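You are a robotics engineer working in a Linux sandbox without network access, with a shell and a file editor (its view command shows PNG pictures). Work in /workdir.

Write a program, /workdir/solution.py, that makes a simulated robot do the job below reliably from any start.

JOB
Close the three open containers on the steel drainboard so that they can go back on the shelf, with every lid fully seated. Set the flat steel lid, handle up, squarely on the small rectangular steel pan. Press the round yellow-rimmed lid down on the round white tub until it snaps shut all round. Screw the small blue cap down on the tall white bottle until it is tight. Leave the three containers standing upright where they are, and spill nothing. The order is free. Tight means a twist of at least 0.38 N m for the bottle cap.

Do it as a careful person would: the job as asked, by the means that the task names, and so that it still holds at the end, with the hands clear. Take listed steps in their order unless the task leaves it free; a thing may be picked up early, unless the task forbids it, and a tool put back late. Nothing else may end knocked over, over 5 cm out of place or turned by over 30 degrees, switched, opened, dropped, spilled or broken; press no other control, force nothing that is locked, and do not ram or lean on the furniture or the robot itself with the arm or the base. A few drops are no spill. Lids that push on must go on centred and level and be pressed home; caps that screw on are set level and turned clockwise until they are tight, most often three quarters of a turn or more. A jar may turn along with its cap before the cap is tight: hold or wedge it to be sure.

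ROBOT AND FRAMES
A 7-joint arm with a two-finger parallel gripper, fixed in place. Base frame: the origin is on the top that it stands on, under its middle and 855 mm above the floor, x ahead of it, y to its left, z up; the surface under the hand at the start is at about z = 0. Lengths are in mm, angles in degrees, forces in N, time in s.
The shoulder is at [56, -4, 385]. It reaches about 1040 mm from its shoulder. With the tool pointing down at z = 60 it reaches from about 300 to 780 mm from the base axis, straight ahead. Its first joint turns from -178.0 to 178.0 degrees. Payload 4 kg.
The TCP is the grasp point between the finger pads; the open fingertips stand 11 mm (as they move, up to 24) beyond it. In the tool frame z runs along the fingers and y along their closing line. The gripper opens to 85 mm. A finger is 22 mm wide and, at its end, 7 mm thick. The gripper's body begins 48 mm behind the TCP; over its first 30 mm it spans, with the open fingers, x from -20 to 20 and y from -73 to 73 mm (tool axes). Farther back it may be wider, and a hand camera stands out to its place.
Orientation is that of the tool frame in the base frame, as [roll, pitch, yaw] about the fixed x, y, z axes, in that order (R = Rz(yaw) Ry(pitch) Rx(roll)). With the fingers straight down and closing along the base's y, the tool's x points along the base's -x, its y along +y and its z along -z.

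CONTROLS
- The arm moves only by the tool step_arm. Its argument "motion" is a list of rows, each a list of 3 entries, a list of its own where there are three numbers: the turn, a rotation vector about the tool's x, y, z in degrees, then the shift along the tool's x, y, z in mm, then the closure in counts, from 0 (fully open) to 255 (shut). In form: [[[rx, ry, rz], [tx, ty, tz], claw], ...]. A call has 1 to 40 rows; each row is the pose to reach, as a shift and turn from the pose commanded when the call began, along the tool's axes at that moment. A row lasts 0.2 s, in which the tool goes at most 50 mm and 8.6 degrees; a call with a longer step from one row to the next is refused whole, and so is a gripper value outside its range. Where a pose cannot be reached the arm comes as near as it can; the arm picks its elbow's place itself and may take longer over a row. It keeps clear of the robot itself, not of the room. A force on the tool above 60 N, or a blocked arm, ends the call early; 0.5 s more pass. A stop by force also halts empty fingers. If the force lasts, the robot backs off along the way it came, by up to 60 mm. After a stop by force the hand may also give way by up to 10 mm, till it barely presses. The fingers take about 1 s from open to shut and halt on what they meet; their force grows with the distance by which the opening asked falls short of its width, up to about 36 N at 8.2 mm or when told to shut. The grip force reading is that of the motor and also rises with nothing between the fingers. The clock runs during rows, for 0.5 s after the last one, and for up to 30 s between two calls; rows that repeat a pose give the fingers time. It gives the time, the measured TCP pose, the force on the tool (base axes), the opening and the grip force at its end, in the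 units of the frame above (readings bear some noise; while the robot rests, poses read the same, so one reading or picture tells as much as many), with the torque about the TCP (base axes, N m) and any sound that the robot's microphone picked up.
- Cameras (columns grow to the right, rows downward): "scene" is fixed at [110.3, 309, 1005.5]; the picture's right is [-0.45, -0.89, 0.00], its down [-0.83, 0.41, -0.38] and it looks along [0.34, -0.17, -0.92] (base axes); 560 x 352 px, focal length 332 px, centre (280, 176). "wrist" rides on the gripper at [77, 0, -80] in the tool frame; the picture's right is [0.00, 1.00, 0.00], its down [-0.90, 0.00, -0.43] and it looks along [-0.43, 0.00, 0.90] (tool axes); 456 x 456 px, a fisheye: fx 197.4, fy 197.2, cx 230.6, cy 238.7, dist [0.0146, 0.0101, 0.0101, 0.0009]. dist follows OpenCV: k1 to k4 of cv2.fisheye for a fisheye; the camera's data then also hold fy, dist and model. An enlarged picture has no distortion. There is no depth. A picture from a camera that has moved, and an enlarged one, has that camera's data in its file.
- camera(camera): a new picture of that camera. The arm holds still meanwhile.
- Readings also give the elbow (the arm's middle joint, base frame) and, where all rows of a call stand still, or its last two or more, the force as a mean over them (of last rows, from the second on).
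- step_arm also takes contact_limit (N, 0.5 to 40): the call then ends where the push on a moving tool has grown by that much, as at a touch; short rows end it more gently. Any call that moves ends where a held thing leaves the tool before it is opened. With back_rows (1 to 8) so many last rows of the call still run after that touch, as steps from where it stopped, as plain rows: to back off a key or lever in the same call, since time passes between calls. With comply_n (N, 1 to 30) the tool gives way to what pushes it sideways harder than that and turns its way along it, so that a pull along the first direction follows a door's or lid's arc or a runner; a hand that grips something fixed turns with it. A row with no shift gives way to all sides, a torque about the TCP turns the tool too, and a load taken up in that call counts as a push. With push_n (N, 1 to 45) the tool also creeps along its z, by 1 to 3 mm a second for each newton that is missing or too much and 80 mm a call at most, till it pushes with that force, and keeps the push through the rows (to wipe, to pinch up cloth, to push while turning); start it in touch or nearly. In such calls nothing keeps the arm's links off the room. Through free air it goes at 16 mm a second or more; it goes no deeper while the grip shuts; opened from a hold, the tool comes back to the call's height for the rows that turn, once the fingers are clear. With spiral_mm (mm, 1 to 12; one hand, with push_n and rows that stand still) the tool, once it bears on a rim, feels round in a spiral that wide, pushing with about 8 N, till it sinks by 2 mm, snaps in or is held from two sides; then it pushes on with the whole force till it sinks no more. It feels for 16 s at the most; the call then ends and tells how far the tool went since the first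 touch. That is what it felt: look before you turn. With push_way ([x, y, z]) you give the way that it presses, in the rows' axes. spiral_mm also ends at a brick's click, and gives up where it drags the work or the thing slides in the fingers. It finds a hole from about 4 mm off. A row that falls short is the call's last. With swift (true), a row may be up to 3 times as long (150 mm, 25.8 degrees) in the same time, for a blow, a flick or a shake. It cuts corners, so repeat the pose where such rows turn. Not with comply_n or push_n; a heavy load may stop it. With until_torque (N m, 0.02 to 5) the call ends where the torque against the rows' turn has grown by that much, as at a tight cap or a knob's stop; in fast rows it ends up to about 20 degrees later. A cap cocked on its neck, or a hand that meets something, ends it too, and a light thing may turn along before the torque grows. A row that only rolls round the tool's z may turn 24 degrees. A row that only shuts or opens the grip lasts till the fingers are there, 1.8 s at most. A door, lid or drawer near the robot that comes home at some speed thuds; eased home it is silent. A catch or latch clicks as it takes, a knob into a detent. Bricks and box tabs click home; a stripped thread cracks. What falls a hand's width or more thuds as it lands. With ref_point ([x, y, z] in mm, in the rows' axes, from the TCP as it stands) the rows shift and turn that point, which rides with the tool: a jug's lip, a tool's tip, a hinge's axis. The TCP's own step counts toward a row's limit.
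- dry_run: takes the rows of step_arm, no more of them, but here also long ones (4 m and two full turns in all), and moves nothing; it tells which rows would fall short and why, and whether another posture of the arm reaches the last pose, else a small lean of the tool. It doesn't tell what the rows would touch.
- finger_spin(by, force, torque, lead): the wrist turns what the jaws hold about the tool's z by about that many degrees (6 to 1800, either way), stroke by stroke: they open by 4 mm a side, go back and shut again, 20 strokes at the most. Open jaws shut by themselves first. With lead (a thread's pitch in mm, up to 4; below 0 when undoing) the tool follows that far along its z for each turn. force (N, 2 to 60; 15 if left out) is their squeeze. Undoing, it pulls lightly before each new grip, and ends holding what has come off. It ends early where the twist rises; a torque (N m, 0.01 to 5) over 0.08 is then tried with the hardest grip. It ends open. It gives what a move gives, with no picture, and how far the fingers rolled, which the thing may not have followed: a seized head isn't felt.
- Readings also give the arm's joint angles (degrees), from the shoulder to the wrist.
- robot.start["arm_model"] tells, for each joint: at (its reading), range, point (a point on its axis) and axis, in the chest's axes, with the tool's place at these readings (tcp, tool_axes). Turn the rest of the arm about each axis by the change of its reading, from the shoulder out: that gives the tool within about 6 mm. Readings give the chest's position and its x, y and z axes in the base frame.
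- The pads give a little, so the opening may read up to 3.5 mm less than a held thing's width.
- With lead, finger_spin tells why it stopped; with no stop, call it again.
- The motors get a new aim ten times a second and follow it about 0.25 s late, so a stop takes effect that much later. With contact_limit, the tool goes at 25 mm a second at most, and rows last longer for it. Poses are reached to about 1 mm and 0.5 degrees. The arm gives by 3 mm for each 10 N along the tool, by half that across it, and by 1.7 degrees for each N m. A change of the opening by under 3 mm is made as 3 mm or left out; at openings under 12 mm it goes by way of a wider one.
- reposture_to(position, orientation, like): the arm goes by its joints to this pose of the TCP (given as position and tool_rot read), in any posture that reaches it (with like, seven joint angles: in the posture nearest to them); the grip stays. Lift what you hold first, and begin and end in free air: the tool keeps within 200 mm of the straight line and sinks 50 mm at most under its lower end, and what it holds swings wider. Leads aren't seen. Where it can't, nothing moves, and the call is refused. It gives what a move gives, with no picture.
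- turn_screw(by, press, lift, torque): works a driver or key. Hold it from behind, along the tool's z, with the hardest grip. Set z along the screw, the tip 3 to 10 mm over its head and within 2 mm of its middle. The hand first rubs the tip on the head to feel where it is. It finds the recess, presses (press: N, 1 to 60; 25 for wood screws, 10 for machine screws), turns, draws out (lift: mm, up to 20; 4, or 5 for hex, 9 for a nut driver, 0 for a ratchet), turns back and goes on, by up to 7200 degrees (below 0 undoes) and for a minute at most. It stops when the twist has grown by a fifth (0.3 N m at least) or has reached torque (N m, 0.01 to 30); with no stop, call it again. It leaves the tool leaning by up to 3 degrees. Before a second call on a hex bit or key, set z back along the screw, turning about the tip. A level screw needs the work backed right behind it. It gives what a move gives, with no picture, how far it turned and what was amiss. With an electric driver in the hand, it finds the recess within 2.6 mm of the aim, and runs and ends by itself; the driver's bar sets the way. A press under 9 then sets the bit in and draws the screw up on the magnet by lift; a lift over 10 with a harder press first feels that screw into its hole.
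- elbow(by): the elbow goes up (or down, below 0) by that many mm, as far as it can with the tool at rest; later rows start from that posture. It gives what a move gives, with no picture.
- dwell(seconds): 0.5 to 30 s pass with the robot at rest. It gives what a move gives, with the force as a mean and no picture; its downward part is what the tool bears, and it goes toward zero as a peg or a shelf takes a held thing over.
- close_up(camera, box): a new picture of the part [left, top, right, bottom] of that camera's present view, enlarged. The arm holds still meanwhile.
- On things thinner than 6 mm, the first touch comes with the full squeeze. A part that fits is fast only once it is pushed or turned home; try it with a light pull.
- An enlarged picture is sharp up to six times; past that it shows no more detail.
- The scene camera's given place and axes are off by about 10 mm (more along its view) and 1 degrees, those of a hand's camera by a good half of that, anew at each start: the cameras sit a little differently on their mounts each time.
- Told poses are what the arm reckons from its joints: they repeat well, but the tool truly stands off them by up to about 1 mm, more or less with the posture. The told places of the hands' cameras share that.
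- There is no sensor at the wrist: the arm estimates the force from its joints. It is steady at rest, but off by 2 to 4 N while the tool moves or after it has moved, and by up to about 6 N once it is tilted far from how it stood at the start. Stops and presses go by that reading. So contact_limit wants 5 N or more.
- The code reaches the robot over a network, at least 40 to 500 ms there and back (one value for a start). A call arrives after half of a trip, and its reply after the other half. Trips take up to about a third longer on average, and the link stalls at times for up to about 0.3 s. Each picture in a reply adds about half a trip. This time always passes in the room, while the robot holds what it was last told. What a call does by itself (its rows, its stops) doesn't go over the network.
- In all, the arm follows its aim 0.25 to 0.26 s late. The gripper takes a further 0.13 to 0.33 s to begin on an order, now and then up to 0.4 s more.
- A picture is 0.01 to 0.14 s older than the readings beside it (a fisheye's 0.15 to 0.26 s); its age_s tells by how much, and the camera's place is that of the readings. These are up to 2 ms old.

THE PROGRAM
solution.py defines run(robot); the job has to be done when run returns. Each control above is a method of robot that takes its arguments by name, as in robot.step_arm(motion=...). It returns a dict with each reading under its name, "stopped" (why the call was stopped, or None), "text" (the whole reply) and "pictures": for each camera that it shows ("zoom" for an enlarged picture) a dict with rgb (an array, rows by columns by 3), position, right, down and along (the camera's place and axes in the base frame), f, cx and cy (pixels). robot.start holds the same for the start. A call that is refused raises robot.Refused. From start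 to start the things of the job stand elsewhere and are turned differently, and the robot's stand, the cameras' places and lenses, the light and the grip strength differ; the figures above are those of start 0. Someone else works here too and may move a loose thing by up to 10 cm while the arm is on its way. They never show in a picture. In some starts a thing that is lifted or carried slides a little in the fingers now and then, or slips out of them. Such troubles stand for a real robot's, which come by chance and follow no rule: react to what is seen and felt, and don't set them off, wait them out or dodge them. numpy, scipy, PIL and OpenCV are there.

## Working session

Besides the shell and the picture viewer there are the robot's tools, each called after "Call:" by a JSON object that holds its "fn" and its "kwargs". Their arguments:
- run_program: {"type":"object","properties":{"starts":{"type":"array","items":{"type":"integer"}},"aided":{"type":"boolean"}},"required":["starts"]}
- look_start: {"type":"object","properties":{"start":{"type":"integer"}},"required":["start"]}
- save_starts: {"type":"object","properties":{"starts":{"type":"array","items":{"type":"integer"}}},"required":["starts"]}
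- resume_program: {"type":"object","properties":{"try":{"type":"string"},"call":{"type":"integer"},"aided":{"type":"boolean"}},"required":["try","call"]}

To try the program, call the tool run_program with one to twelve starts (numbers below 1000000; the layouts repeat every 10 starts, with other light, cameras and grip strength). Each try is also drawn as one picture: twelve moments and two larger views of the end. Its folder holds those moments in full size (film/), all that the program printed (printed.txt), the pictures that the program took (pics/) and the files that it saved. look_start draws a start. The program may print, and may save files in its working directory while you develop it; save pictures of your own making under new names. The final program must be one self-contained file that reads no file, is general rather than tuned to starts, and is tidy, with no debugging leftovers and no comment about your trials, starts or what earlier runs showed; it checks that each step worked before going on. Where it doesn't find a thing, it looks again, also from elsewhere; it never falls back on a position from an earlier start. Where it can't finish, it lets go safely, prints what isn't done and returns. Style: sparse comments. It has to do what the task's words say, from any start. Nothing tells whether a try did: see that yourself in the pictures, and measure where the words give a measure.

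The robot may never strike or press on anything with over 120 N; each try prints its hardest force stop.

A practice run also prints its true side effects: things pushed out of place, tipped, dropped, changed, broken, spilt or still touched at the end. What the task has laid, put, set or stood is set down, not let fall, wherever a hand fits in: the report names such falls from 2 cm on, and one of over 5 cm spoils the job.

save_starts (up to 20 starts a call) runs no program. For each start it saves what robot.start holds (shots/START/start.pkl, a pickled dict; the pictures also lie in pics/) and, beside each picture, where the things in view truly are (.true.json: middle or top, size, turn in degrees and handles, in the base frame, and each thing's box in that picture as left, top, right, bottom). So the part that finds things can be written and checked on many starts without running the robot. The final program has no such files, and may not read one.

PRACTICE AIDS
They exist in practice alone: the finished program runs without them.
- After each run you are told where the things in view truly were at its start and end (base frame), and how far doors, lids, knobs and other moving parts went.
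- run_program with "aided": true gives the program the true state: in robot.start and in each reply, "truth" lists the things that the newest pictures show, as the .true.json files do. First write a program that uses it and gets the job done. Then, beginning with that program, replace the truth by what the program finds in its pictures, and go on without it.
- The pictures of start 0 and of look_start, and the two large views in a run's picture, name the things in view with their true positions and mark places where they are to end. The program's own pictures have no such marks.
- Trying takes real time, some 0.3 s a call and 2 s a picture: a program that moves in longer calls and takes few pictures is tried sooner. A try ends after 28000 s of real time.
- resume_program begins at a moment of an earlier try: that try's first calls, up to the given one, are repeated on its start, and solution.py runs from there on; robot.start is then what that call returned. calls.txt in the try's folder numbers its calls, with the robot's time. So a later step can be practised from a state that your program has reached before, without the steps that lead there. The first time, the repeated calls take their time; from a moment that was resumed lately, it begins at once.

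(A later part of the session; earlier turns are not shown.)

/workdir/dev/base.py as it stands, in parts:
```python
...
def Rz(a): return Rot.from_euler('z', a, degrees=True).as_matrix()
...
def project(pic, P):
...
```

```bash
cd /workdir; ls; cat src/10_head.py; ls dev runs
```

```text
dev
pics
runs
shots
solution.py
src
start0
"""Closes the steel pan, the soda tub and the detergent bottle on the drainboard."""
import cv2
import numpy as np
from scipy.optimize import least_squares, minimize
from scipy.spatial.transform import Rotation

# Sizes of the things (mm): radius or half sides, and the height of the top.
CAP_R, CAP_H = 22.5, 18.0
LID_R, LID_H = 59.0, 9.5
TUB_R, TUB_H = 55.0, 107.0
BOTTLE_R, NECK_R, BOTTLE_H = 40.0, 20.0, 238.0
PAN_HALF, PAN_H = (88.0, 81.0), 65.0
PLATE_HALF, PLATE_H, HANDLE_H = (87.0, 80.0), 3.5, 35.0
SINK_LENGTH, SINK_WIDTH = 698.0, 425.0

UP = np.array([0.0, 0.0, 1.0])


class Trouble(Exception):
    """A step did not work out."""


def turn(axis, degrees):
    return Rotation.from_euler(axis, degrees, degrees=True).as_matrix()


def heading(degrees):
    return turn("z", degrees)[:, 0]


def bearing(v):
    return float(np.degrees(np.arctan2(v[1], v[0])))


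def wrap(degrees, period=360.0):
    return (degrees + period / 2) % period - period / 2


def at(xy, z):
    return np.array([xy[0], xy[1], z], float)


def apart(a, b):
    return float(np.hypot(a[0] - b[0], a[1] - b[1]))


def downward(yaw):
    """Fingers down; the hand camera lies opposite to the heading yaw."""
    return turn("z", yaw) @ np.diag([-1.0, 1.0, -1.0])


def sideways(yaw, side, pitch=0.0):
    """Fingers along the heading yaw, one above the other; side is the sign of the tool's y."""
    frame = turn("z", yaw) @ turn("y", pitch)
    y, z = side * frame[:, 2], frame[:, 0]
    return np.column_stack([np.cross(y, z), y, z])


dev:
base.py
e1.py
e10.py
e2.py
e3.py
e4.py
e5.py
e6.py
e7.py
e8.py
e9.py
kin.py
mont.py
startblob.py
top.py

runs:
002_start0
003_start0
004_start0
005_start0
006_start0
007_start0
008_start0
009_start0
010_start0
011_start0
012_start0
013_start0
014_start0
015_start0
016_start0
```

```bash
cd /workdir; cat dev/base.py dev/kin.py dev/top.py dev/mont.py; ls shots/0 shots/0/pics; cat shots/0/pics/*wrist*.json | head -150
```

```text
import numpy as np, cv2, pickle, time
from scipy.spatial.transform import Rotation as Rot

def rot_of(r): return Rot.from_euler('xyz', r['tool_rot'], degrees=True).as_matrix()
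def Rz(a): return Rot.from_euler('z', a, degrees=True).as_matrix()
def Ry(a): return Rot.from_euler('y', a, degrees=True).as_matrix()
def Rx(a): return Rot.from_euler('x', a, degrees=True).as_matrix()
DOWN = np.diag([-1., 1., -1.])
def down(yaw=0., lean=0.):
    # yaw: heading of -tool x; lean>0 tips the fingers toward the heading
    return Rz(yaw) @ Ry(-lean) @ DOWN

class Arm:
    def __init__(s, robot):
        s.r = robot; s.last = robot.start
        s.p = np.array(s.last['position'], float); s.R = rot_of(s.last); s.claw = 0
    def sync(s):
        s.p = np.array(s.last['position'], float); s.R = rot_of(s.last)
    def rows(s, poses, **kw):
        m = []
        for p, R, c in poses:
            m.append([list(map(float, Rot.from_matrix(s.R.T @ R).as_rotvec(degrees=True))), list(map(float, s.R.T @ (p - s.p))), int(c)])
        s.last = s.r.step_arm(motion=m, **kw)
        s.p, s.R, s.claw = np.array(poses[-1][0], float), poses[-1][1], poses[-1][2]
        if s.last['stopped'] or 'push_n' in kw:
            s.sync()
        return s.last
    def go(s, p=None, R=None, claw=None, step=40., turn=8., hold=0, **kw):
        p = s.p if p is None else np.array(p, float); R = s.R if R is None else R
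        claw = s.claw if claw is None else claw
        rv = Rot.from_matrix(s.R.T @ R).as_rotvec()
        n = max(1, int(np.ceil(max(np.linalg.norm(p - s.p) / step, np.degrees(np.linalg.norm(rv)) / turn))))
        poses = [(s.p + (p - s.p) * k / n, s.R @ Rot.from_rotvec(rv * k / n).as_matrix(), claw) for k in range(1, n + 1)]
        poses += [poses[-1]] * hold
        for i in range(0, len(poses), 40):
            r = s.rows(poses[i:i + 40], **kw)
            if r['stopped']: break
        return r
    def say(s, tag=''):
        l = s.last
        print(tag, 't', l['time'], 'p', l['position'], l['tool_rot'], 'F', l['wrist_force'], 'T', l['wrist_torque'], 'w', l['width'], 'g', l['grasp_force'], 'J', l['joint angles'], extra(l))

def project(pic, P):
    P = np.asarray(P, float) - pic['position']
    x, y, z = P @ pic['right'], P @ pic['down'], P @ pic['along']
    if pic.get('model') == 'fisheye':
        r = np.hypot(x, y) + 1e-9; t = np.arctan2(r, z); k = pic['dist']
        d = t * (1 + k[0]*t**2 + k[1]*t**4 + k[2]*t**6 + k[3]*t**8) / r
        return np.stack([pic['cx'] + pic['f'] * x * d, pic['cy'] + pic['fy'] * y * d], -1)
    return np.stack([pic['cx'] + pic['f'] * x / z, pic['cy'] + pic['f'] * y / z], -1)

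def zoom(a, P, rad):
    pic = a.last['pictures']['wrist'] if 'wrist' in a.last.get('pictures', {}) else a.r.camera(camera='wrist')['pictures']['wrist']
    u = project(pic, P); h = rad / np.linalg.norm(np.array(P) - pic['position']) * 197
    return a.r.close_up(camera='wrist', box=[int(v) for v in np.clip([u[0]-h, u[1]-h, u[0]+h, u[1]+h], 0, 456)])

def horiz(az, side, pitch=0):
    z = Rz(az) @ Ry(pitch) @ [1, 0, 0]; y = Rz(az) @ Ry(pitch) @ [0, 0, side]; return np.c_[np.cross(y, z), y, z]
def repo(a, K, p, R, q0):
    q, e = K.ik(np.array(p, float), R, q0, pull=0.3)
    a.last = a.r.reposture_to(position=list(map(float, p)), orientation=list(map(float, Rot.from_matrix(R).as_euler('xyz', degrees=True))), like=list(map(float, q)))
    a.sync(); a.say('repo')
def counts(w): return int(np.clip(round(255 * (1 - w / 85.)), 0, 255))
def truth(a, cam='wrist'):
    r = a.r.camera(camera=cam)
    return {t['name']: t for t in r['truth']}
def tell(a, names, cam='wrist'):
    T = truth(a, cam)
    print('   TRUTH', [(n, T[n]['centre'], T[n].get('yaw'), T[n].get('tilt')) for n in names if n in T]); return T
def extra(r):
    return [l for l in r['text'].split('\n') if l.split(':')[0] not in ('time','position','tool_rot','wrist_force','wrist_torque','width','grasp_force','joint angles','elbow','chest position','chest axes',"joints allow a turn about the tool's z of")]
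from scipy.optimize import least_squares
def axis_rot(a, t):
    K = np.array([[0, -a[2], a[1]], [a[2], 0, -a[0]], [-a[1], a[0], 0]])
    return np.eye(3) + np.sin(t) * K + (1 - np.cos(t)) * K @ K
class Kin:
    def __init__(s, start):
        m = start['arm_model']; C = np.array(start['chest axes']).T; c = np.array(start['chest position'])
        s.at = np.array(m['at']); s.range = np.array(m['range'])
        s.pt = np.array(m['point']) @ C.T + c; s.ax = np.array(m['axis']) @ C.T
        s.ax /= np.linalg.norm(s.ax, axis=1)[:, None]
        s.tcp = C @ m['tcp'] + c; s.Rt = Rot.from_matrix(C @ np.array(m['tool_axes']).T).as_matrix()
    def fk(s, q):
        R = np.eye(3); t = np.zeros(3); pts = []; axs = []
        for i in range(7):
            pts.append(R @ s.pt[i] + t); axs.append(R @ s.ax[i])
            Q = axis_rot(s.ax[i], np.radians(q[i] - s.at[i]))
            t = t + R @ (s.pt[i] - Q @ s.pt[i]); R = R @ Q
        return R @ s.tcp + t, R @ s.Rt, np.array(pts), np.array(axs)
    def ik(s, p, R, q0, pull=0.0, n=60):
        q = np.array(q0, float)
        for _ in range(n):
            pc, Rc, pts, axs = s.fk(q)
            e = np.r_[(p - pc) / 300, Rot.from_matrix(R @ Rc.T).as_rotvec()]
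            J = np.vstack([np.cross(axs, pc - pts).T / 300, axs.T])
            Ji = J.T @ np.linalg.inv(J @ J.T + 1e-3 * np.eye(6))
            d = Ji @ e
            if pull:
                mid = s.range.mean(1); half = (s.range[:, 1] - s.range[:, 0]) / 2
                g = -((q - mid) / half) ** 7
                d += pull * (np.eye(7) - Ji @ J) @ g
            d *= min(1, 0.3 / (np.abs(d).max() + 1e-9))
            q = np.clip(q + np.degrees(d), s.range[:, 0], s.range[:, 1])
            if np.abs(d).max() < 1e-4: break
        return q, np.linalg.norm(e)
import sys; sys.path.insert(0,'/workdir/dev')
from base import *
import json
from PIL import Image
def loadpic(f):
    p = json.load(open(f.replace('.png', '.json')))
    for k in ('position','right','down','along','dist'):
        if k in p: p[k] = np.array(p[k], float)
    p['rgb'] = np.array(Image.open(f).convert('RGB')); return p
def top(pic, z=0, xr=(-250, 850), yr=(-850, 750), s=2.5, grid=True):
    X, Y = np.meshgrid(np.arange(xr[1], xr[0], -s), np.arange(yr[1], yr[0], -s), indexing='ij')
    u = project(pic, np.stack([X, Y, np.full_like(X, z)], -1)).astype(np.float32)
    im = cv2.remap(pic['rgb'], u[..., 0], u[..., 1], cv2.INTER_LINEAR)
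    im = (255 * (im / 255.) ** 0.6).astype(np.uint8)
    if grid:
        for x in range(-200, 900, 100):
            for y in range(-800, 800, 100):
                cv2.circle(im, (int((yr[1] - y) / s), int((xr[1] - x) / s)), 3 if x == 0 or y == 0 else 1, (255, 0, 0), -1)
    return im
if __name__ == '__main__':
    ims = []
    for s, c in [(0, 'scene'), (14, 'scene'), (14, 'wrist'), (19, 'scene')]:
        d = pickle.load(open(f'shots/{s}/start.pkl', 'rb')); ims.append(top(d['pictures'][c]))
    Image.fromarray(np.vstack([np.hstack(ims[:2]), np.hstack(ims[2:])])).save('/tmp/m.png')
import sys
from PIL import Image, ImageDraw
out, cols, size = sys.argv[1], int(sys.argv[2]), int(sys.argv[3]); fs = sys.argv[4:]
ims = [Image.open(f).convert('RGB') for f in fs]
ims = [i.resize((size, int(i.height * size / i.width)), Image.LANCZOS) for i in ims]
h = max(i.height for i in ims)
W = Image.new('RGB', (size * cols, h * ((len(ims) + cols - 1) // cols)))
for k, i in enumerate(ims):
    ImageDraw.Draw(i).text((3, 3), '/'.join(fs[k].split('/')[-3:]).replace('pics/', '')[-36:], fill=(255, 0, 255))
    W.paste(i, (k % cols * size, k // cols * h))
W.save(out)
shots/0:
pics
start.pkl

shots/0/pics:
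000_scene.json
000_scene.png
000_scene.true.json
000_wrist.json
000_wrist.png
000_wrist.true.json
{"position": [282.2, 110.5, 504.0], "right": [0.0003, 1.0, 0.0006], "down": [0.9026, -0.0006, 0.4304], "along": [0.4304, 0.0004, -0.9026], "f": 197.4, "cx": 230.6, "cy": 238.7, "fy": 197.2, "dist": [0.0146, 0.0101, 0.0101, 0.0009], "model": "fisheye", "age_s": 0.254}{"time_s": 0.0, "things": [{"name": "steel pan lid", "centre": [305.0, 373.0, 18.0], "size": [174.0, 160.0, 36.0], "yaw": -171.0, "tilt": 0, "foot_top_z": [0.0, 35.0], "handles": [[305.0, 373.0, 30.0]], "box": [296, 125, 360, 203]}, {"name": "sixth size steel pan", "centre": [574.0, 312.0, 33.0], "size": [176.0, 162.0, 65.0], "yaw": -85.0, "tilt": 0, "foot_top_z": [0.0, 65.0], "box": [271, 234, 333, 289]}, {"name": "soda crystals tub", "centre": [386.0, 177.0, 54.0], "size": [110.0, 110.0, 107.0], "yaw": 112.0, "tilt": 0, "foot_top_z": [0.0, 107.0], "box": [237, 172, 288, 226]}, {"name": "pot detergent bottle", "centre": [591.0, 80.0, 119.0], "size": [80.0, 80.0, 238.0], "yaw": -173.0, "tilt": 0, "foot_top_z": [0.0, 238.0], "box": [200, 248, 236, 324]}, {"name": "lid", "centre": [400.0, 19.0, 5.0], "size": [118.0, 118.0, 10.0], "yaw": -90.0, "tilt": 0, "foot_top_z": [0.0, 10.0], "box": [174, 175, 219, 218]}, {"name": "bottle cap", "centre": [280.0, 230.0, 9.0], "size": [45.0, 45.0, 18.0], "yaw": -90.0, "tilt": 0, "foot_top_z": [0.0, 18.0], "box": [269, 142, 289, 162]}]}
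```

```bash
cd /workdir; python dev/mont.py /tmp/m.png 4 456 shots/{0,1,3,7,8,9,14,25}/pics/000_wrist.png; python dev/mont.py /tmp/m2.png 3 560 shots/{0,1,3,7,8,9,14,25,36}/pics/000_scene.png; cat dev/e9.py; cat dev/e10.py
```

```text
def run(robot):
    a = Arm(robot); K = Kin(robot.start)
    T = {t['name']: t for t in robot.start['truth']}
    N = ['steel pan lid', 'sixth size steel pan']
    L = np.array(T[N[0]]['centre']); L[2] = 0; ly = T[N[0]]['yaw']
    a.go([340, 250, 300])
    repo(a, K, [L[0], L[1], 250], down(-81), [55, 20, 0, 100, 0, 60, 45])
    a.go(L + [0, 0, 120], down(ly + 180), claw=255)
    L = np.array(tell(a, N)[N[0]]['centre']); L[2] = 0
    a.go(L + [0, 45, 45], hold=1); a.go(L + [0, 45, 20], step=1.5, contact_limit=5); a.say('plate')
    a.go(L + [0, 45, 80]); a.go(L + [0, 0, 80], hold=1);  a.go(L + [0, 0, 40], step=2, contact_limit=5); a.say('handle')
    a.go(L + [0, 0, 80], claw=counts(40), hold=2); zoom(a, L + [0, 0, 20], 60)
    a.go(L + [0, 0, 37], step=8, hold=1); a.go(claw=255, hold=2); a.say('grip'); tell(a, N)
    a.go(L + [0, 0, 170], step=25, hold=3); a.say('up'); T = tell(a, N); zoom(a, a.p + [0, 0, -30], 130)
    T = truth(a, 'scene'); P = np.array(T[N[1]]['centre']); P[2] = 0; py = T[N[1]]['yaw']
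    a.go(P + [0, 0, 170], down(py), hold=3); a.say('over'); tell(a, N); zoom(a, a.p + [0, 0, -50], 130)
    for dx, dy, da in [(0, 0, 0), (4, 0, 0), (0, 4, 0), (8, 0, 0), (0, 8, 0), (12, 0, 0), (0, 0, 5), (0, 0, 10)]:
        Q = P + Rz(py) @ [dx, dy, 0]
        a.go(Q + [0, 0, 112], down(py + da), hold=2); f0 = a.last['wrist_force'][2]
        a.go(Q + [0, 0, 85], step=1.5, contact_limit=6); print(dx, dy, da, a.last['position'], f0, a.last['wrist_force'], extra(a.last)[0][:30]); tell(a, N)
        a.go(a.p + [0, 0, 18], step=5)
    a.go(P + [0, 0, 112], down(py), hold=2); a.go(P + [0, 0, 85], step=1.5, contact_limit=6)
    a.go(claw=counts(40), hold=3); a.go(P + [0, 0, 200], hold=2); tell(a, N); zoom(a, P + [0, 0, 65], 130)
def best(K, p, R):
    rng = np.random.default_rng(0); out = []
    for k in range(25):
        q0 = [rng.uniform(-90,30), 30, rng.uniform(-60,60), 90, rng.uniform(-170,170), rng.uniform(-100,100), rng.uniform(-170,170)]
        q,e = K.ik(np.array(p, float),R,q0,pull=0.3)
        if e<2e-3: out.append((np.minimum(q-K.range[:,0],K.range[:,1]-q).min(),q))
    return max(out, key=lambda o: o[0])[1]
def run(robot):
    a = Arm(robot); K = Kin(robot.start)
    a.go([330, 50, 400], claw=255)
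    R = horiz(50, -1, 0); z = R[:, 2]
    repo(a, K, [330, 100, 650], R, best(K, [330, 100, 650], R))
    for h in (715, 730, 745, 760, 780):
        a.go([380, 100, h], R, hold=1); a.go([460, 100, h], step=5, contact_limit=6)
        print('front', h, np.round(np.array(a.last['position']) + 24 * z, 1), bool(a.last['stopped']), a.last['joint angles'])
        a.go([380, 100, h])
    a.go([380, 100, 640]); R = horiz(50, -1, -30); z = R[:, 2]
    for x in (445, 480, 560):
        a.go([x, 150, 660], R, hold=1); a.go([x, 150, 790], step=5, contact_limit=6)
        print('under', x, np.round(np.array(a.last['position']) + 24 * z, 1), bool(a.last['stopped']), a.last['joint angles'])
        a.go([x, 150, 660])
    R = horiz(20, -1, 35); z = R[:, 2]
    a.go([560, 0, 550], horiz(35, -1, 0)); 
    for h in (400, 215, 170, 130, 70):
        a.go([640, -60, h], R, hold=1); a.go([760, -60, h], step=5, contact_limit=6)
        print('wall', h, np.round(np.array(a.last['position']) + 24 * z, 1), bool(a.last['stopped']), a.last['joint angles'])
        a.go([640, -60, h])
    a.go([600, -50, 330]); a.go([450, 0, 330])
    repo(a, K, [400, 0, 300], down(-90), [0, 20, 0, 100, 0, 60, 90])
    for P in ([520, -290], [570, -330], [400, -148], [400, -160]):
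        a.go(P + [300], hold=1); 
        if P[0] == 400: a.go(P + [50])
        a.go(P + [150 if P[0] > 400 else -10], step=5, contact_limit=6)
        print('down', np.round(np.array(a.last['position']) - [0, 0, 24], 1), bool(a.last['stopped']))
        a.go(P + [300])
```

View /tmp/m.png

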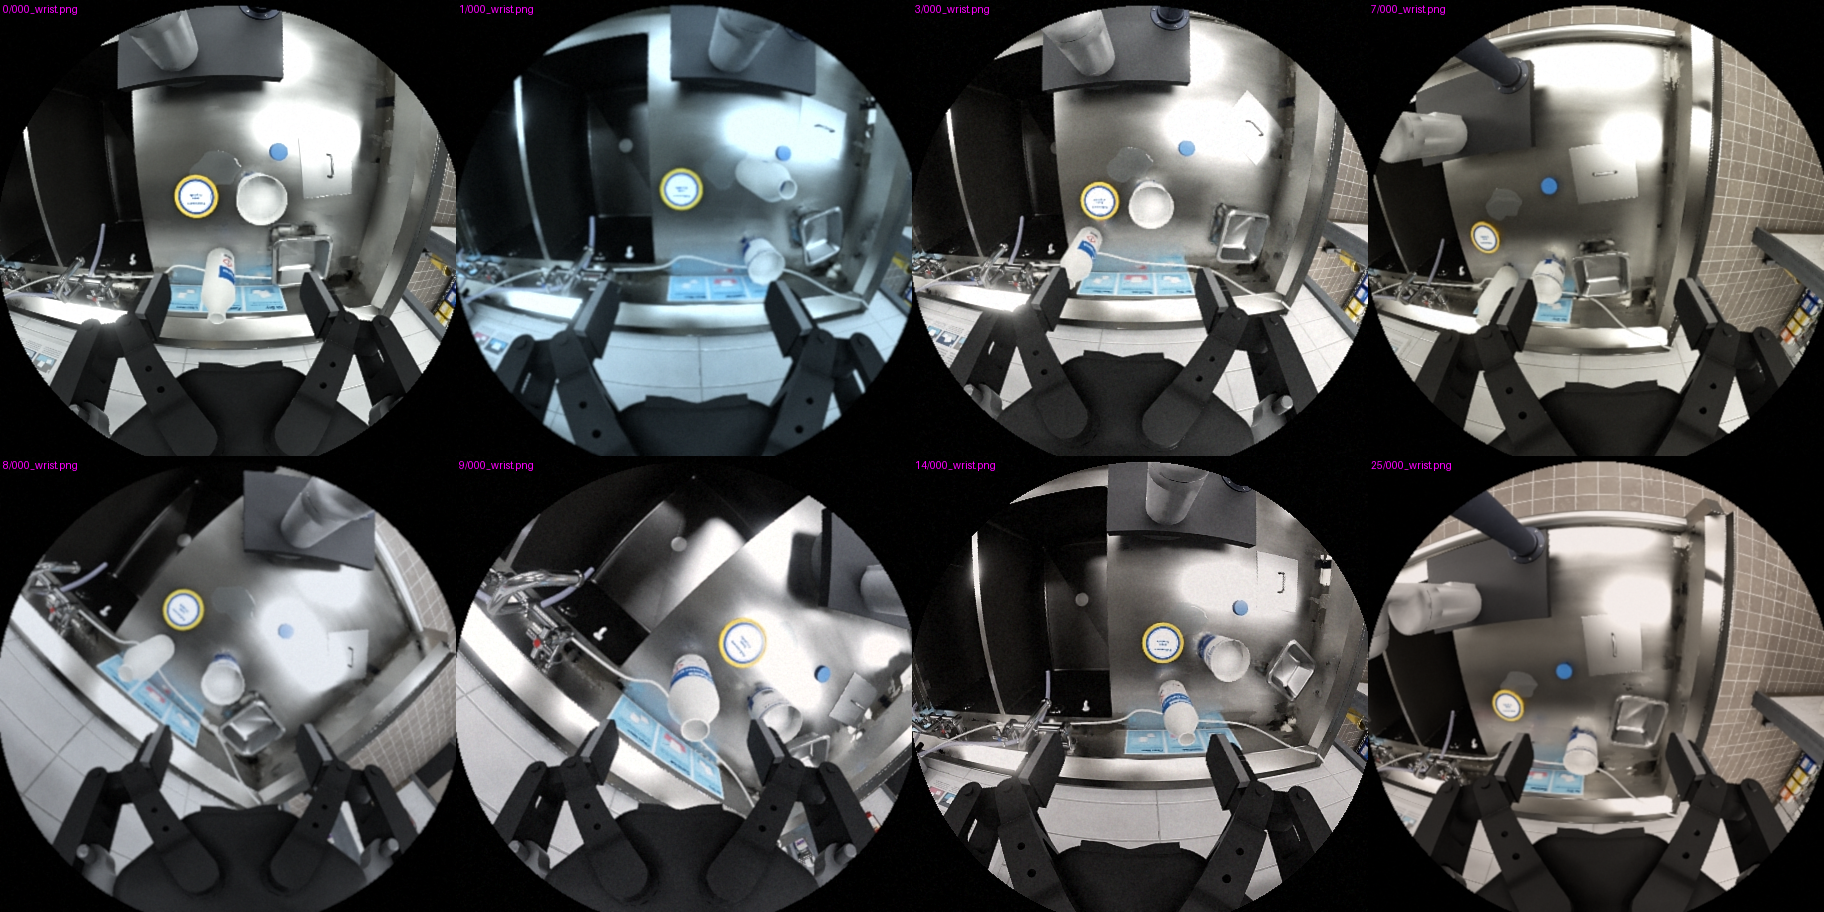

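View /tmp/m2.png

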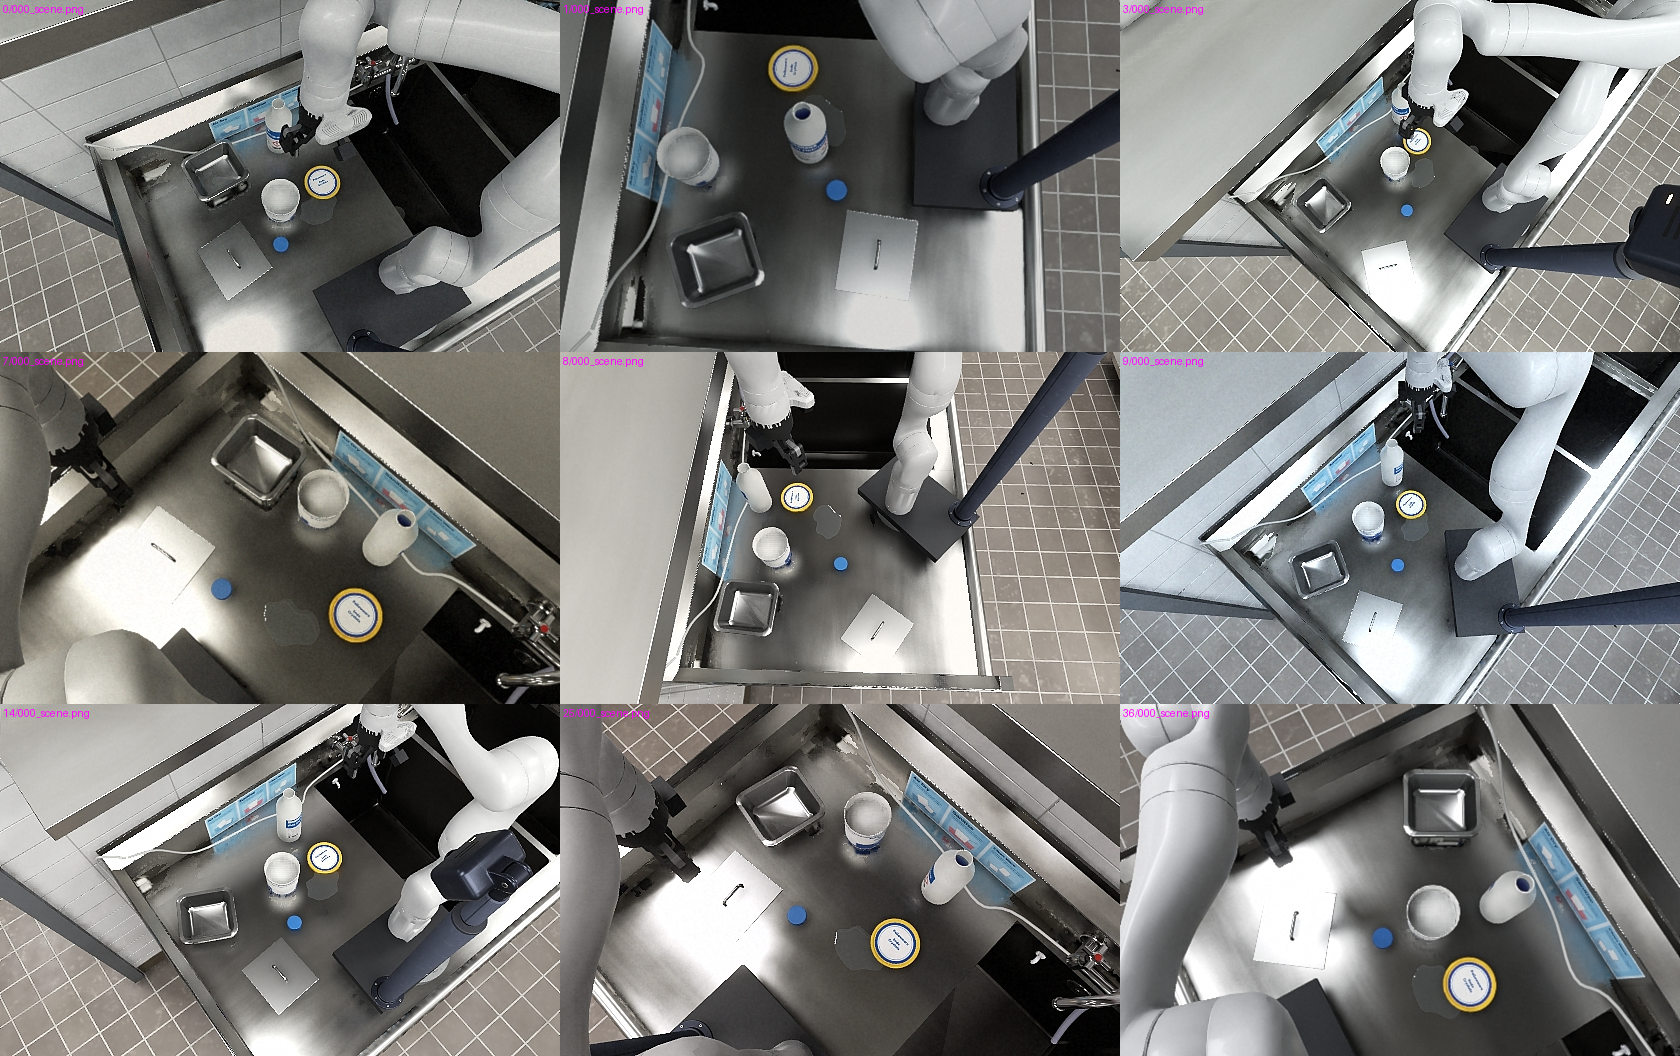

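```bash
cd /workdir; for i in 3 4 5 6 7 8; do echo "--- e$i"; cat dev/e$i.py; done; python - <<'E'
import pickle
d=pickle.load(open('shots/0/start.pkl','rb')); print(d['arm_model']); print(d['text'])
E
```

```text
--- e3
def horiz(az, side, pitch=0):
    z = Rz(az) @ Ry(pitch) @ [1, 0, 0]; y = Rz(az) @ Ry(pitch) @ [0, 0, side]; return np.c_[np.cross(y, z), y, z]
def repo(a, K, p, R, q0):
    q, e = K.ik(np.array(p, float), R, q0, pull=0.3)
    a.last = a.r.reposture_to(position=list(map(float, p)), orientation=list(map(float, Rot.from_matrix(R).as_euler('xyz', degrees=True))), like=list(map(float, q)))
    a.sync(); print(np.round(q, 1), e); a.say('repo')
def run(robot):
    a = Arm(robot); K = Kin(robot.start)
    repo(a, K, [380, -150, 400], down(-90), [-20, 20, 0, 90, 0, 70, -90])
    robot.camera(camera='wrist'); robot.camera(camera='scene')
    repo(a, K, [400, 100, 400], horiz(60, -1, 20), [-40, 40, 0, 100, 90, -70, -90])
    robot.camera(camera='wrist'); robot.camera(camera='scene')
    a.go([400, 0, 300], hold=2); a.say()
    robot.camera(camera='wrist')
    a.go([450, -100, 400], horiz(40, -1, 20), hold=2); a.say()
    robot.camera(camera='wrist')
    a.go([400, -200, 200], horiz(50, -1, 10), hold=2); a.say()
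    robot.camera(camera='wrist')
    a.go([400, -250, 80], horiz(60, -1, 0), hold=2); a.say()
    robot.camera(camera='wrist')
    a.go([380, -230, 5], horiz(60, -1, 0), hold=2, step=10); a.say()
    robot.camera(camera='wrist'); robot.camera(camera='scene')
--- e4
def run(robot):
    a = Arm(robot); K = Kin(robot.start)
    T = {t['name']: t for t in robot.start['truth']}
    C = np.array(T['bottle cap']['centre']); B = np.array(T['pot detergent bottle']['centre'])
    N = ['bottle cap', 'pot detergent bottle']
    a.go([330, 150, 300])
    az = np.degrees(np.arctan2(C[1], C[0] - 60))
    repo(a, K, [C[0], C[1], 250], down(az - 90), [az, 20, 0, 100, 0, 60, 90])
    a.go([C[0], C[1], 80], claw=counts(65)); a.say()
    a.go([C[0], C[1], 25], step=10, hold=1); a.say()
    a.go(claw=255, hold=2); a.say('grip')
    a.go([C[0], C[1], 300]); a.say('lift')
    tell(a, N); zoom(a, a.p + [0, 0, -10], 45)
    az = np.degrees(np.arctan2(B[1], B[0] - 60))
    a.go([B[0], B[1], 290], down(az - 35), hold=2); a.say('over')
    tell(a, N); zoom(a, a.p + [0, 0, -25], 45)
    a.go([B[0], B[1], 270], hold=2); a.say('near')
    a.go([B[0], B[1], 235], step=2, contact_limit=6); a.say('touch')
    tell(a, N); zoom(a, a.p + [0, 0, -25], 45)
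    a.go(hold=6, push_n=15); a.say('push')
    for k in range(9):
        a.go(R=a.R @ Rz(30), turn=8, push_n=20, until_torque=0.5); a.say(f'turn {k}')
        if k % 2 == 0 or a.last['stopped']: tell(a, N)
        if a.last['stopped']: break
    zoom(a, a.p + [0, 0, -25], 45)
--- e5
def run(robot):
    a = Arm(robot); a.claw = 255
    N = ['bottle cap', 'pot detergent bottle']
    def rep(tag):
        l = a.last; T = truth(a); rel = (T[N[0]]['yaw'] - T[N[1]]['yaw']) % 360
        tz = [robot.dwell(seconds=0.5)['wrist_torque'][2] for _ in range(3)]
        print(tag, l['position'], l['tool_rot'][2], 'F', l['wrist_force'], 'Tz', l['wrist_torque'][2], tz, 'rel', rel, 'bot', T[N[1]]['yaw'], 'cap', T[N[0]]['yaw'], T[N[0]]['centre'], extra(l))
    a.go(hold=8, push_n=42); rep('push')
    for k in range(14):
        a.go(R=a.R @ Rz(4), turn=2, push_n=42); rep(f'turn {k}')
    a.go(a.p + [0, 0, 1], claw=counts(70), hold=4); rep('open')
    a.go(a.p + [0, 0, 40]); rep('up')
--- e6
def run(robot):
    a = Arm(robot); K = Kin(robot.start)
    T = {t['name']: t for t in robot.start['truth']}
    N = ['lid', 'soda crystals tub']
    L = np.array(T['lid']['centre'])
    a.go([380, 20, 300])
    repo(a, K, [L[0], L[1], 250], down(-85), [0, 20, 0, 100, 0, 60, 90])
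    L = np.array(tell(a, N)['lid']['centre'])
    for k in range(2):
        a.go([L[0], L[1] + 8, 45], down(-90), claw=counts(30), hold=2)
        a.go([L[0], L[1] + 8, 25], step=2, contact_limit=5)
        a.go(hold=4, push_n=18)
        a.go(a.p + [370 - L[0], -123 - L[1], 0], step=12, push_n=18)
        a.go(a.p + [0, 0, 20], step=5)
        a.go(a.p + [0, 0, 40], hold=2); a.sync()
        L = np.array(tell(a, N)['lid']['centre'])
    a.go([370, -150, 250])
    R = horiz(60, -1); z = R[:, 2]
    repo(a, K, [370, -200, 250], R, [-70, 60, 0, 100, 120, -90, -100])
    G = L - z * (59 - 14 + 24.4); G[2] = 5.5
    a.go(G - z * 45 + [0, 0, 80], claw=counts(40)); a.go(G - z * 45, step=15, hold=2)
    a.go(G, step=6, hold=2, contact_limit=8); a.say('at'); tell(a, N)
    a.go(claw=255, hold=2); a.say('grip'); tell(a, N)
    a.go(G + [0, 0, 30], step=6); tell(a, N)
    a.go(G + [0, 0, 160], step=25, hold=2); a.say('up'); T = tell(a, N); zoom(a, a.p + z * 60, 90)
    robot.camera(camera='scene')
    off = a.R.T @ (np.array(T['lid']['centre']) - a.last['position']); print('off', off)
    U = np.array(T[N[1]]['centre']); R = horiz(80, -1)
    P = U - R @ off; P[2] = 160
    a.go(P, R, step=25, hold=2); a.say('over'); T = tell(a, N); zoom(a, a.p + R[:, 2] * 60, 90)
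    robot.camera(camera='scene')
--- e7
def run(robot):
    a = Arm(robot); K = Kin(robot.start)
    T = {t['name']: t for t in robot.start['truth']}
    N = ['lid']
    L = np.array(T['lid']['centre'])
    a.go([380, 20, 300])
    repo(a, K, [L[0], L[1], 250], down(-85), [0, 20, 0, 100, 0, 60, 90])
    sgn = -1
    for w, push, step in [(30, 8, 12), (30, 8, 4), (30, 15, 12), (30, 15, 4), (0, 8, 6), (30, 4, 6), (60, 12, 6), (30, 0, 6)]:
        L = np.array(truth(a)['lid']['centre'])
        a.go([L[0], L[1], 45], down(-90), claw=counts(w), hold=2)
        a.go([L[0], L[1], 20], step=2, contact_limit=5)
        kw = dict(push_n=push) if push else {}
        if push: a.go(hold=4, **kw)
        else: a.go(a.p - [0, 0, 5])
        p0 = np.array(a.last['position']); out = []
        for k in range(2):
            a.go(a.p + [0, sgn * 40, 0], step=step, **kw)
            out.append((np.round(np.array(a.last['position']) - p0, 1).tolist(), (np.array(truth(a)['lid']['centre']) - L)[:2].tolist(), a.last['wrist_force']))
        print(w, push, step, out)
        a.go(a.p + [0, 0, 15], step=5); a.go(a.p + [0, 0, 30], hold=2); a.sync(); sgn = -sgn
--- e8
def run(robot):
    a = Arm(robot); a.claw = 255
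    N = ['lid', 'soda crystals tub']
    U = np.array([386., 177, 0])
    R = horiz(AZ, -1, PITCH); h = Rz(AZ)[:, 0]; s = Rz(AZ)[:, 1]
    P = U - h * (69.5 * np.cos(np.radians(PITCH)) - FAR) + s * LAT
    a.go(P + [0, 0, 145], R, step=10, hold=2)
    a.go(P + [0, 0, 127.5], step=2, hold=2, contact_limit=6); a.say('low'); tell(a, N)
    a.go(claw=counts(16), hold=3); 
    a.go(a.p - h * 35, step=2, hold=2); tell(a, N); zoom(a, a.p + R[:, 2] * 80, 75)
    a.go(a.p - h * 20 + [0, 0, 30], step=10); a.go(a.p + [0, 0, 100], hold=1)
    K = Kin(pickle.loads(START))
    repo(a, K, U + [0, 0, 250], down(-65), [25, 20, 0, 100, 0, 60, 90])
    a.go(U + [0, 0, 150], claw=counts(20), hold=1); a.go(U + [0, 0, 120], step=0.8, contact_limit=5); a.say('touch'); tell(a, N)
    for f in (8, 15, 30):
        a.go(hold=5, push_n=f); print(f, a.last['position'], extra(a.last)); tell(a, N)
    a.go(a.p + [0, 0, 35], step=10, hold=2); a.sync(); tell(a, N)
    if RIM:
      for k in range(4):
        Q = U + Rz(90 * k)[:, 0] * 42
        a.go(Q + [0, 0, 143], hold=1); a.go(hold=12, push_n=25); print(k, a.last['position'], extra(a.last)); tell(a, N)
        a.go(a.p + [0, 0, 30], step=10, hold=2); a.sync()
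{'at': [-48.25, 14.77, -83.4, 99.65, 14.95, 78.97, 142.13], 'range': [[-175.0, 175.0], [-126.0, 126.0], [-175.0, 175.0], [2.0, 145.0], [-175.0, 175.0], [-117.0, 117.0], [-175.0, 175.0]], 'point': [[60.0, 0.0, -128.3], [56.0, -3.6, 0.0], [86.9, -47.8, 203.5], [119.1, -82.8, 408.5], [277.2, 47.8, 370.3], [359.2, 111.7, 350.1], [359.1, 111.9, 182.6]], 'axis': [[0.0, 0.0, 1.0], [0.7461, 0.6659, 0.0], [-0.1698, 0.1902, -0.967], [-0.5538, 0.7932, 0.2533], [-0.7751, -0.6022, 0.191], [-0.6135, 0.7897, 0.0001], [-0.0002, -0.0002, 1.0]], 'slides': [False, False, False, False, False, False, False], 'tcp': [359.1, 111.9, 40.6], 'tool_axes': [[-1.0, 0.0004, -0.0002], [0.0004, 1.0, 0.0002], [0.0002, 0.0002, -1.0]]}
time: 0.0
position: [359.0, 111.8, 425.1]
tool_rot: [180.0, 0.0, 180.0]
wrist_force: [0.0, 0.0, 0.0]
wrist_torque: [0.0, 0.0, 0.0]
width: 85.1
grasp_force: 0.2
joint angles: [-48.3, 14.8, -83.4, 99.7, 14.9, 79.0, 142.1]
elbow: [119.1, -83.0, 793.0]
chest position: [0.1, 0.2, 384.7]
chest axes: [[1.0, -0.0002, 0.0], [0.0002, 1.0, 0.0], [0.0, 0.0, 1.0]]
```

```bash
cd /workdir; cat > dev/r1.py <<'E'
import sys; sys.path.insert(0,'dev')
from top import *
def frame(s):
    l = s % 10
    if l < 7: return np.array([648., -146]), 0.
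    if l == 7: return np.array([598., -146]), 0.
    return (Rz(-45) @ [598, -196, 0])[:2], -45.
def rect(pic, s, z=0):
    o, th = frame(s)
    X, Y = np.meshgrid(np.arange(200, -850, -3.), np.arange(850, -700, -3.), indexing='ij')
    P = np.stack([X, Y, np.full_like(X, z)], -1) @ Rz(th).T + [o[0], o[1], 0]
    u = project(pic, P).astype(np.float32)
    im = cv2.remap(pic['rgb'], u[..., 0], u[..., 1], cv2.INTER_LINEAR)
    im = (255 * (im / 255.) ** 0.5).astype(np.uint8)
    for x, y in [(0, 0), (-698, 0), (0, -425), (-698, -425), (42, 726)]:
        cv2.circle(im, (int((850 - y) / 3), int((200 - x) / 3)), 3, (255, 0, 0), 1)
    return im
ims = []
for s in [0, 1, 7, 8, 9, 25]:
    d = pickle.load(open(f'shots/{s}/start.pkl', 'rb')); ims.append(np.hstack([rect(d['pictures'][c], s) for c in ('wrist', 'scene')]))
Image.fromarray(np.hstack([np.vstack(ims[:3]), np.vstack(ims[3:])])).save('/tmp/m.png')
E
python dev/r1.py
```

```text
(no output)
```

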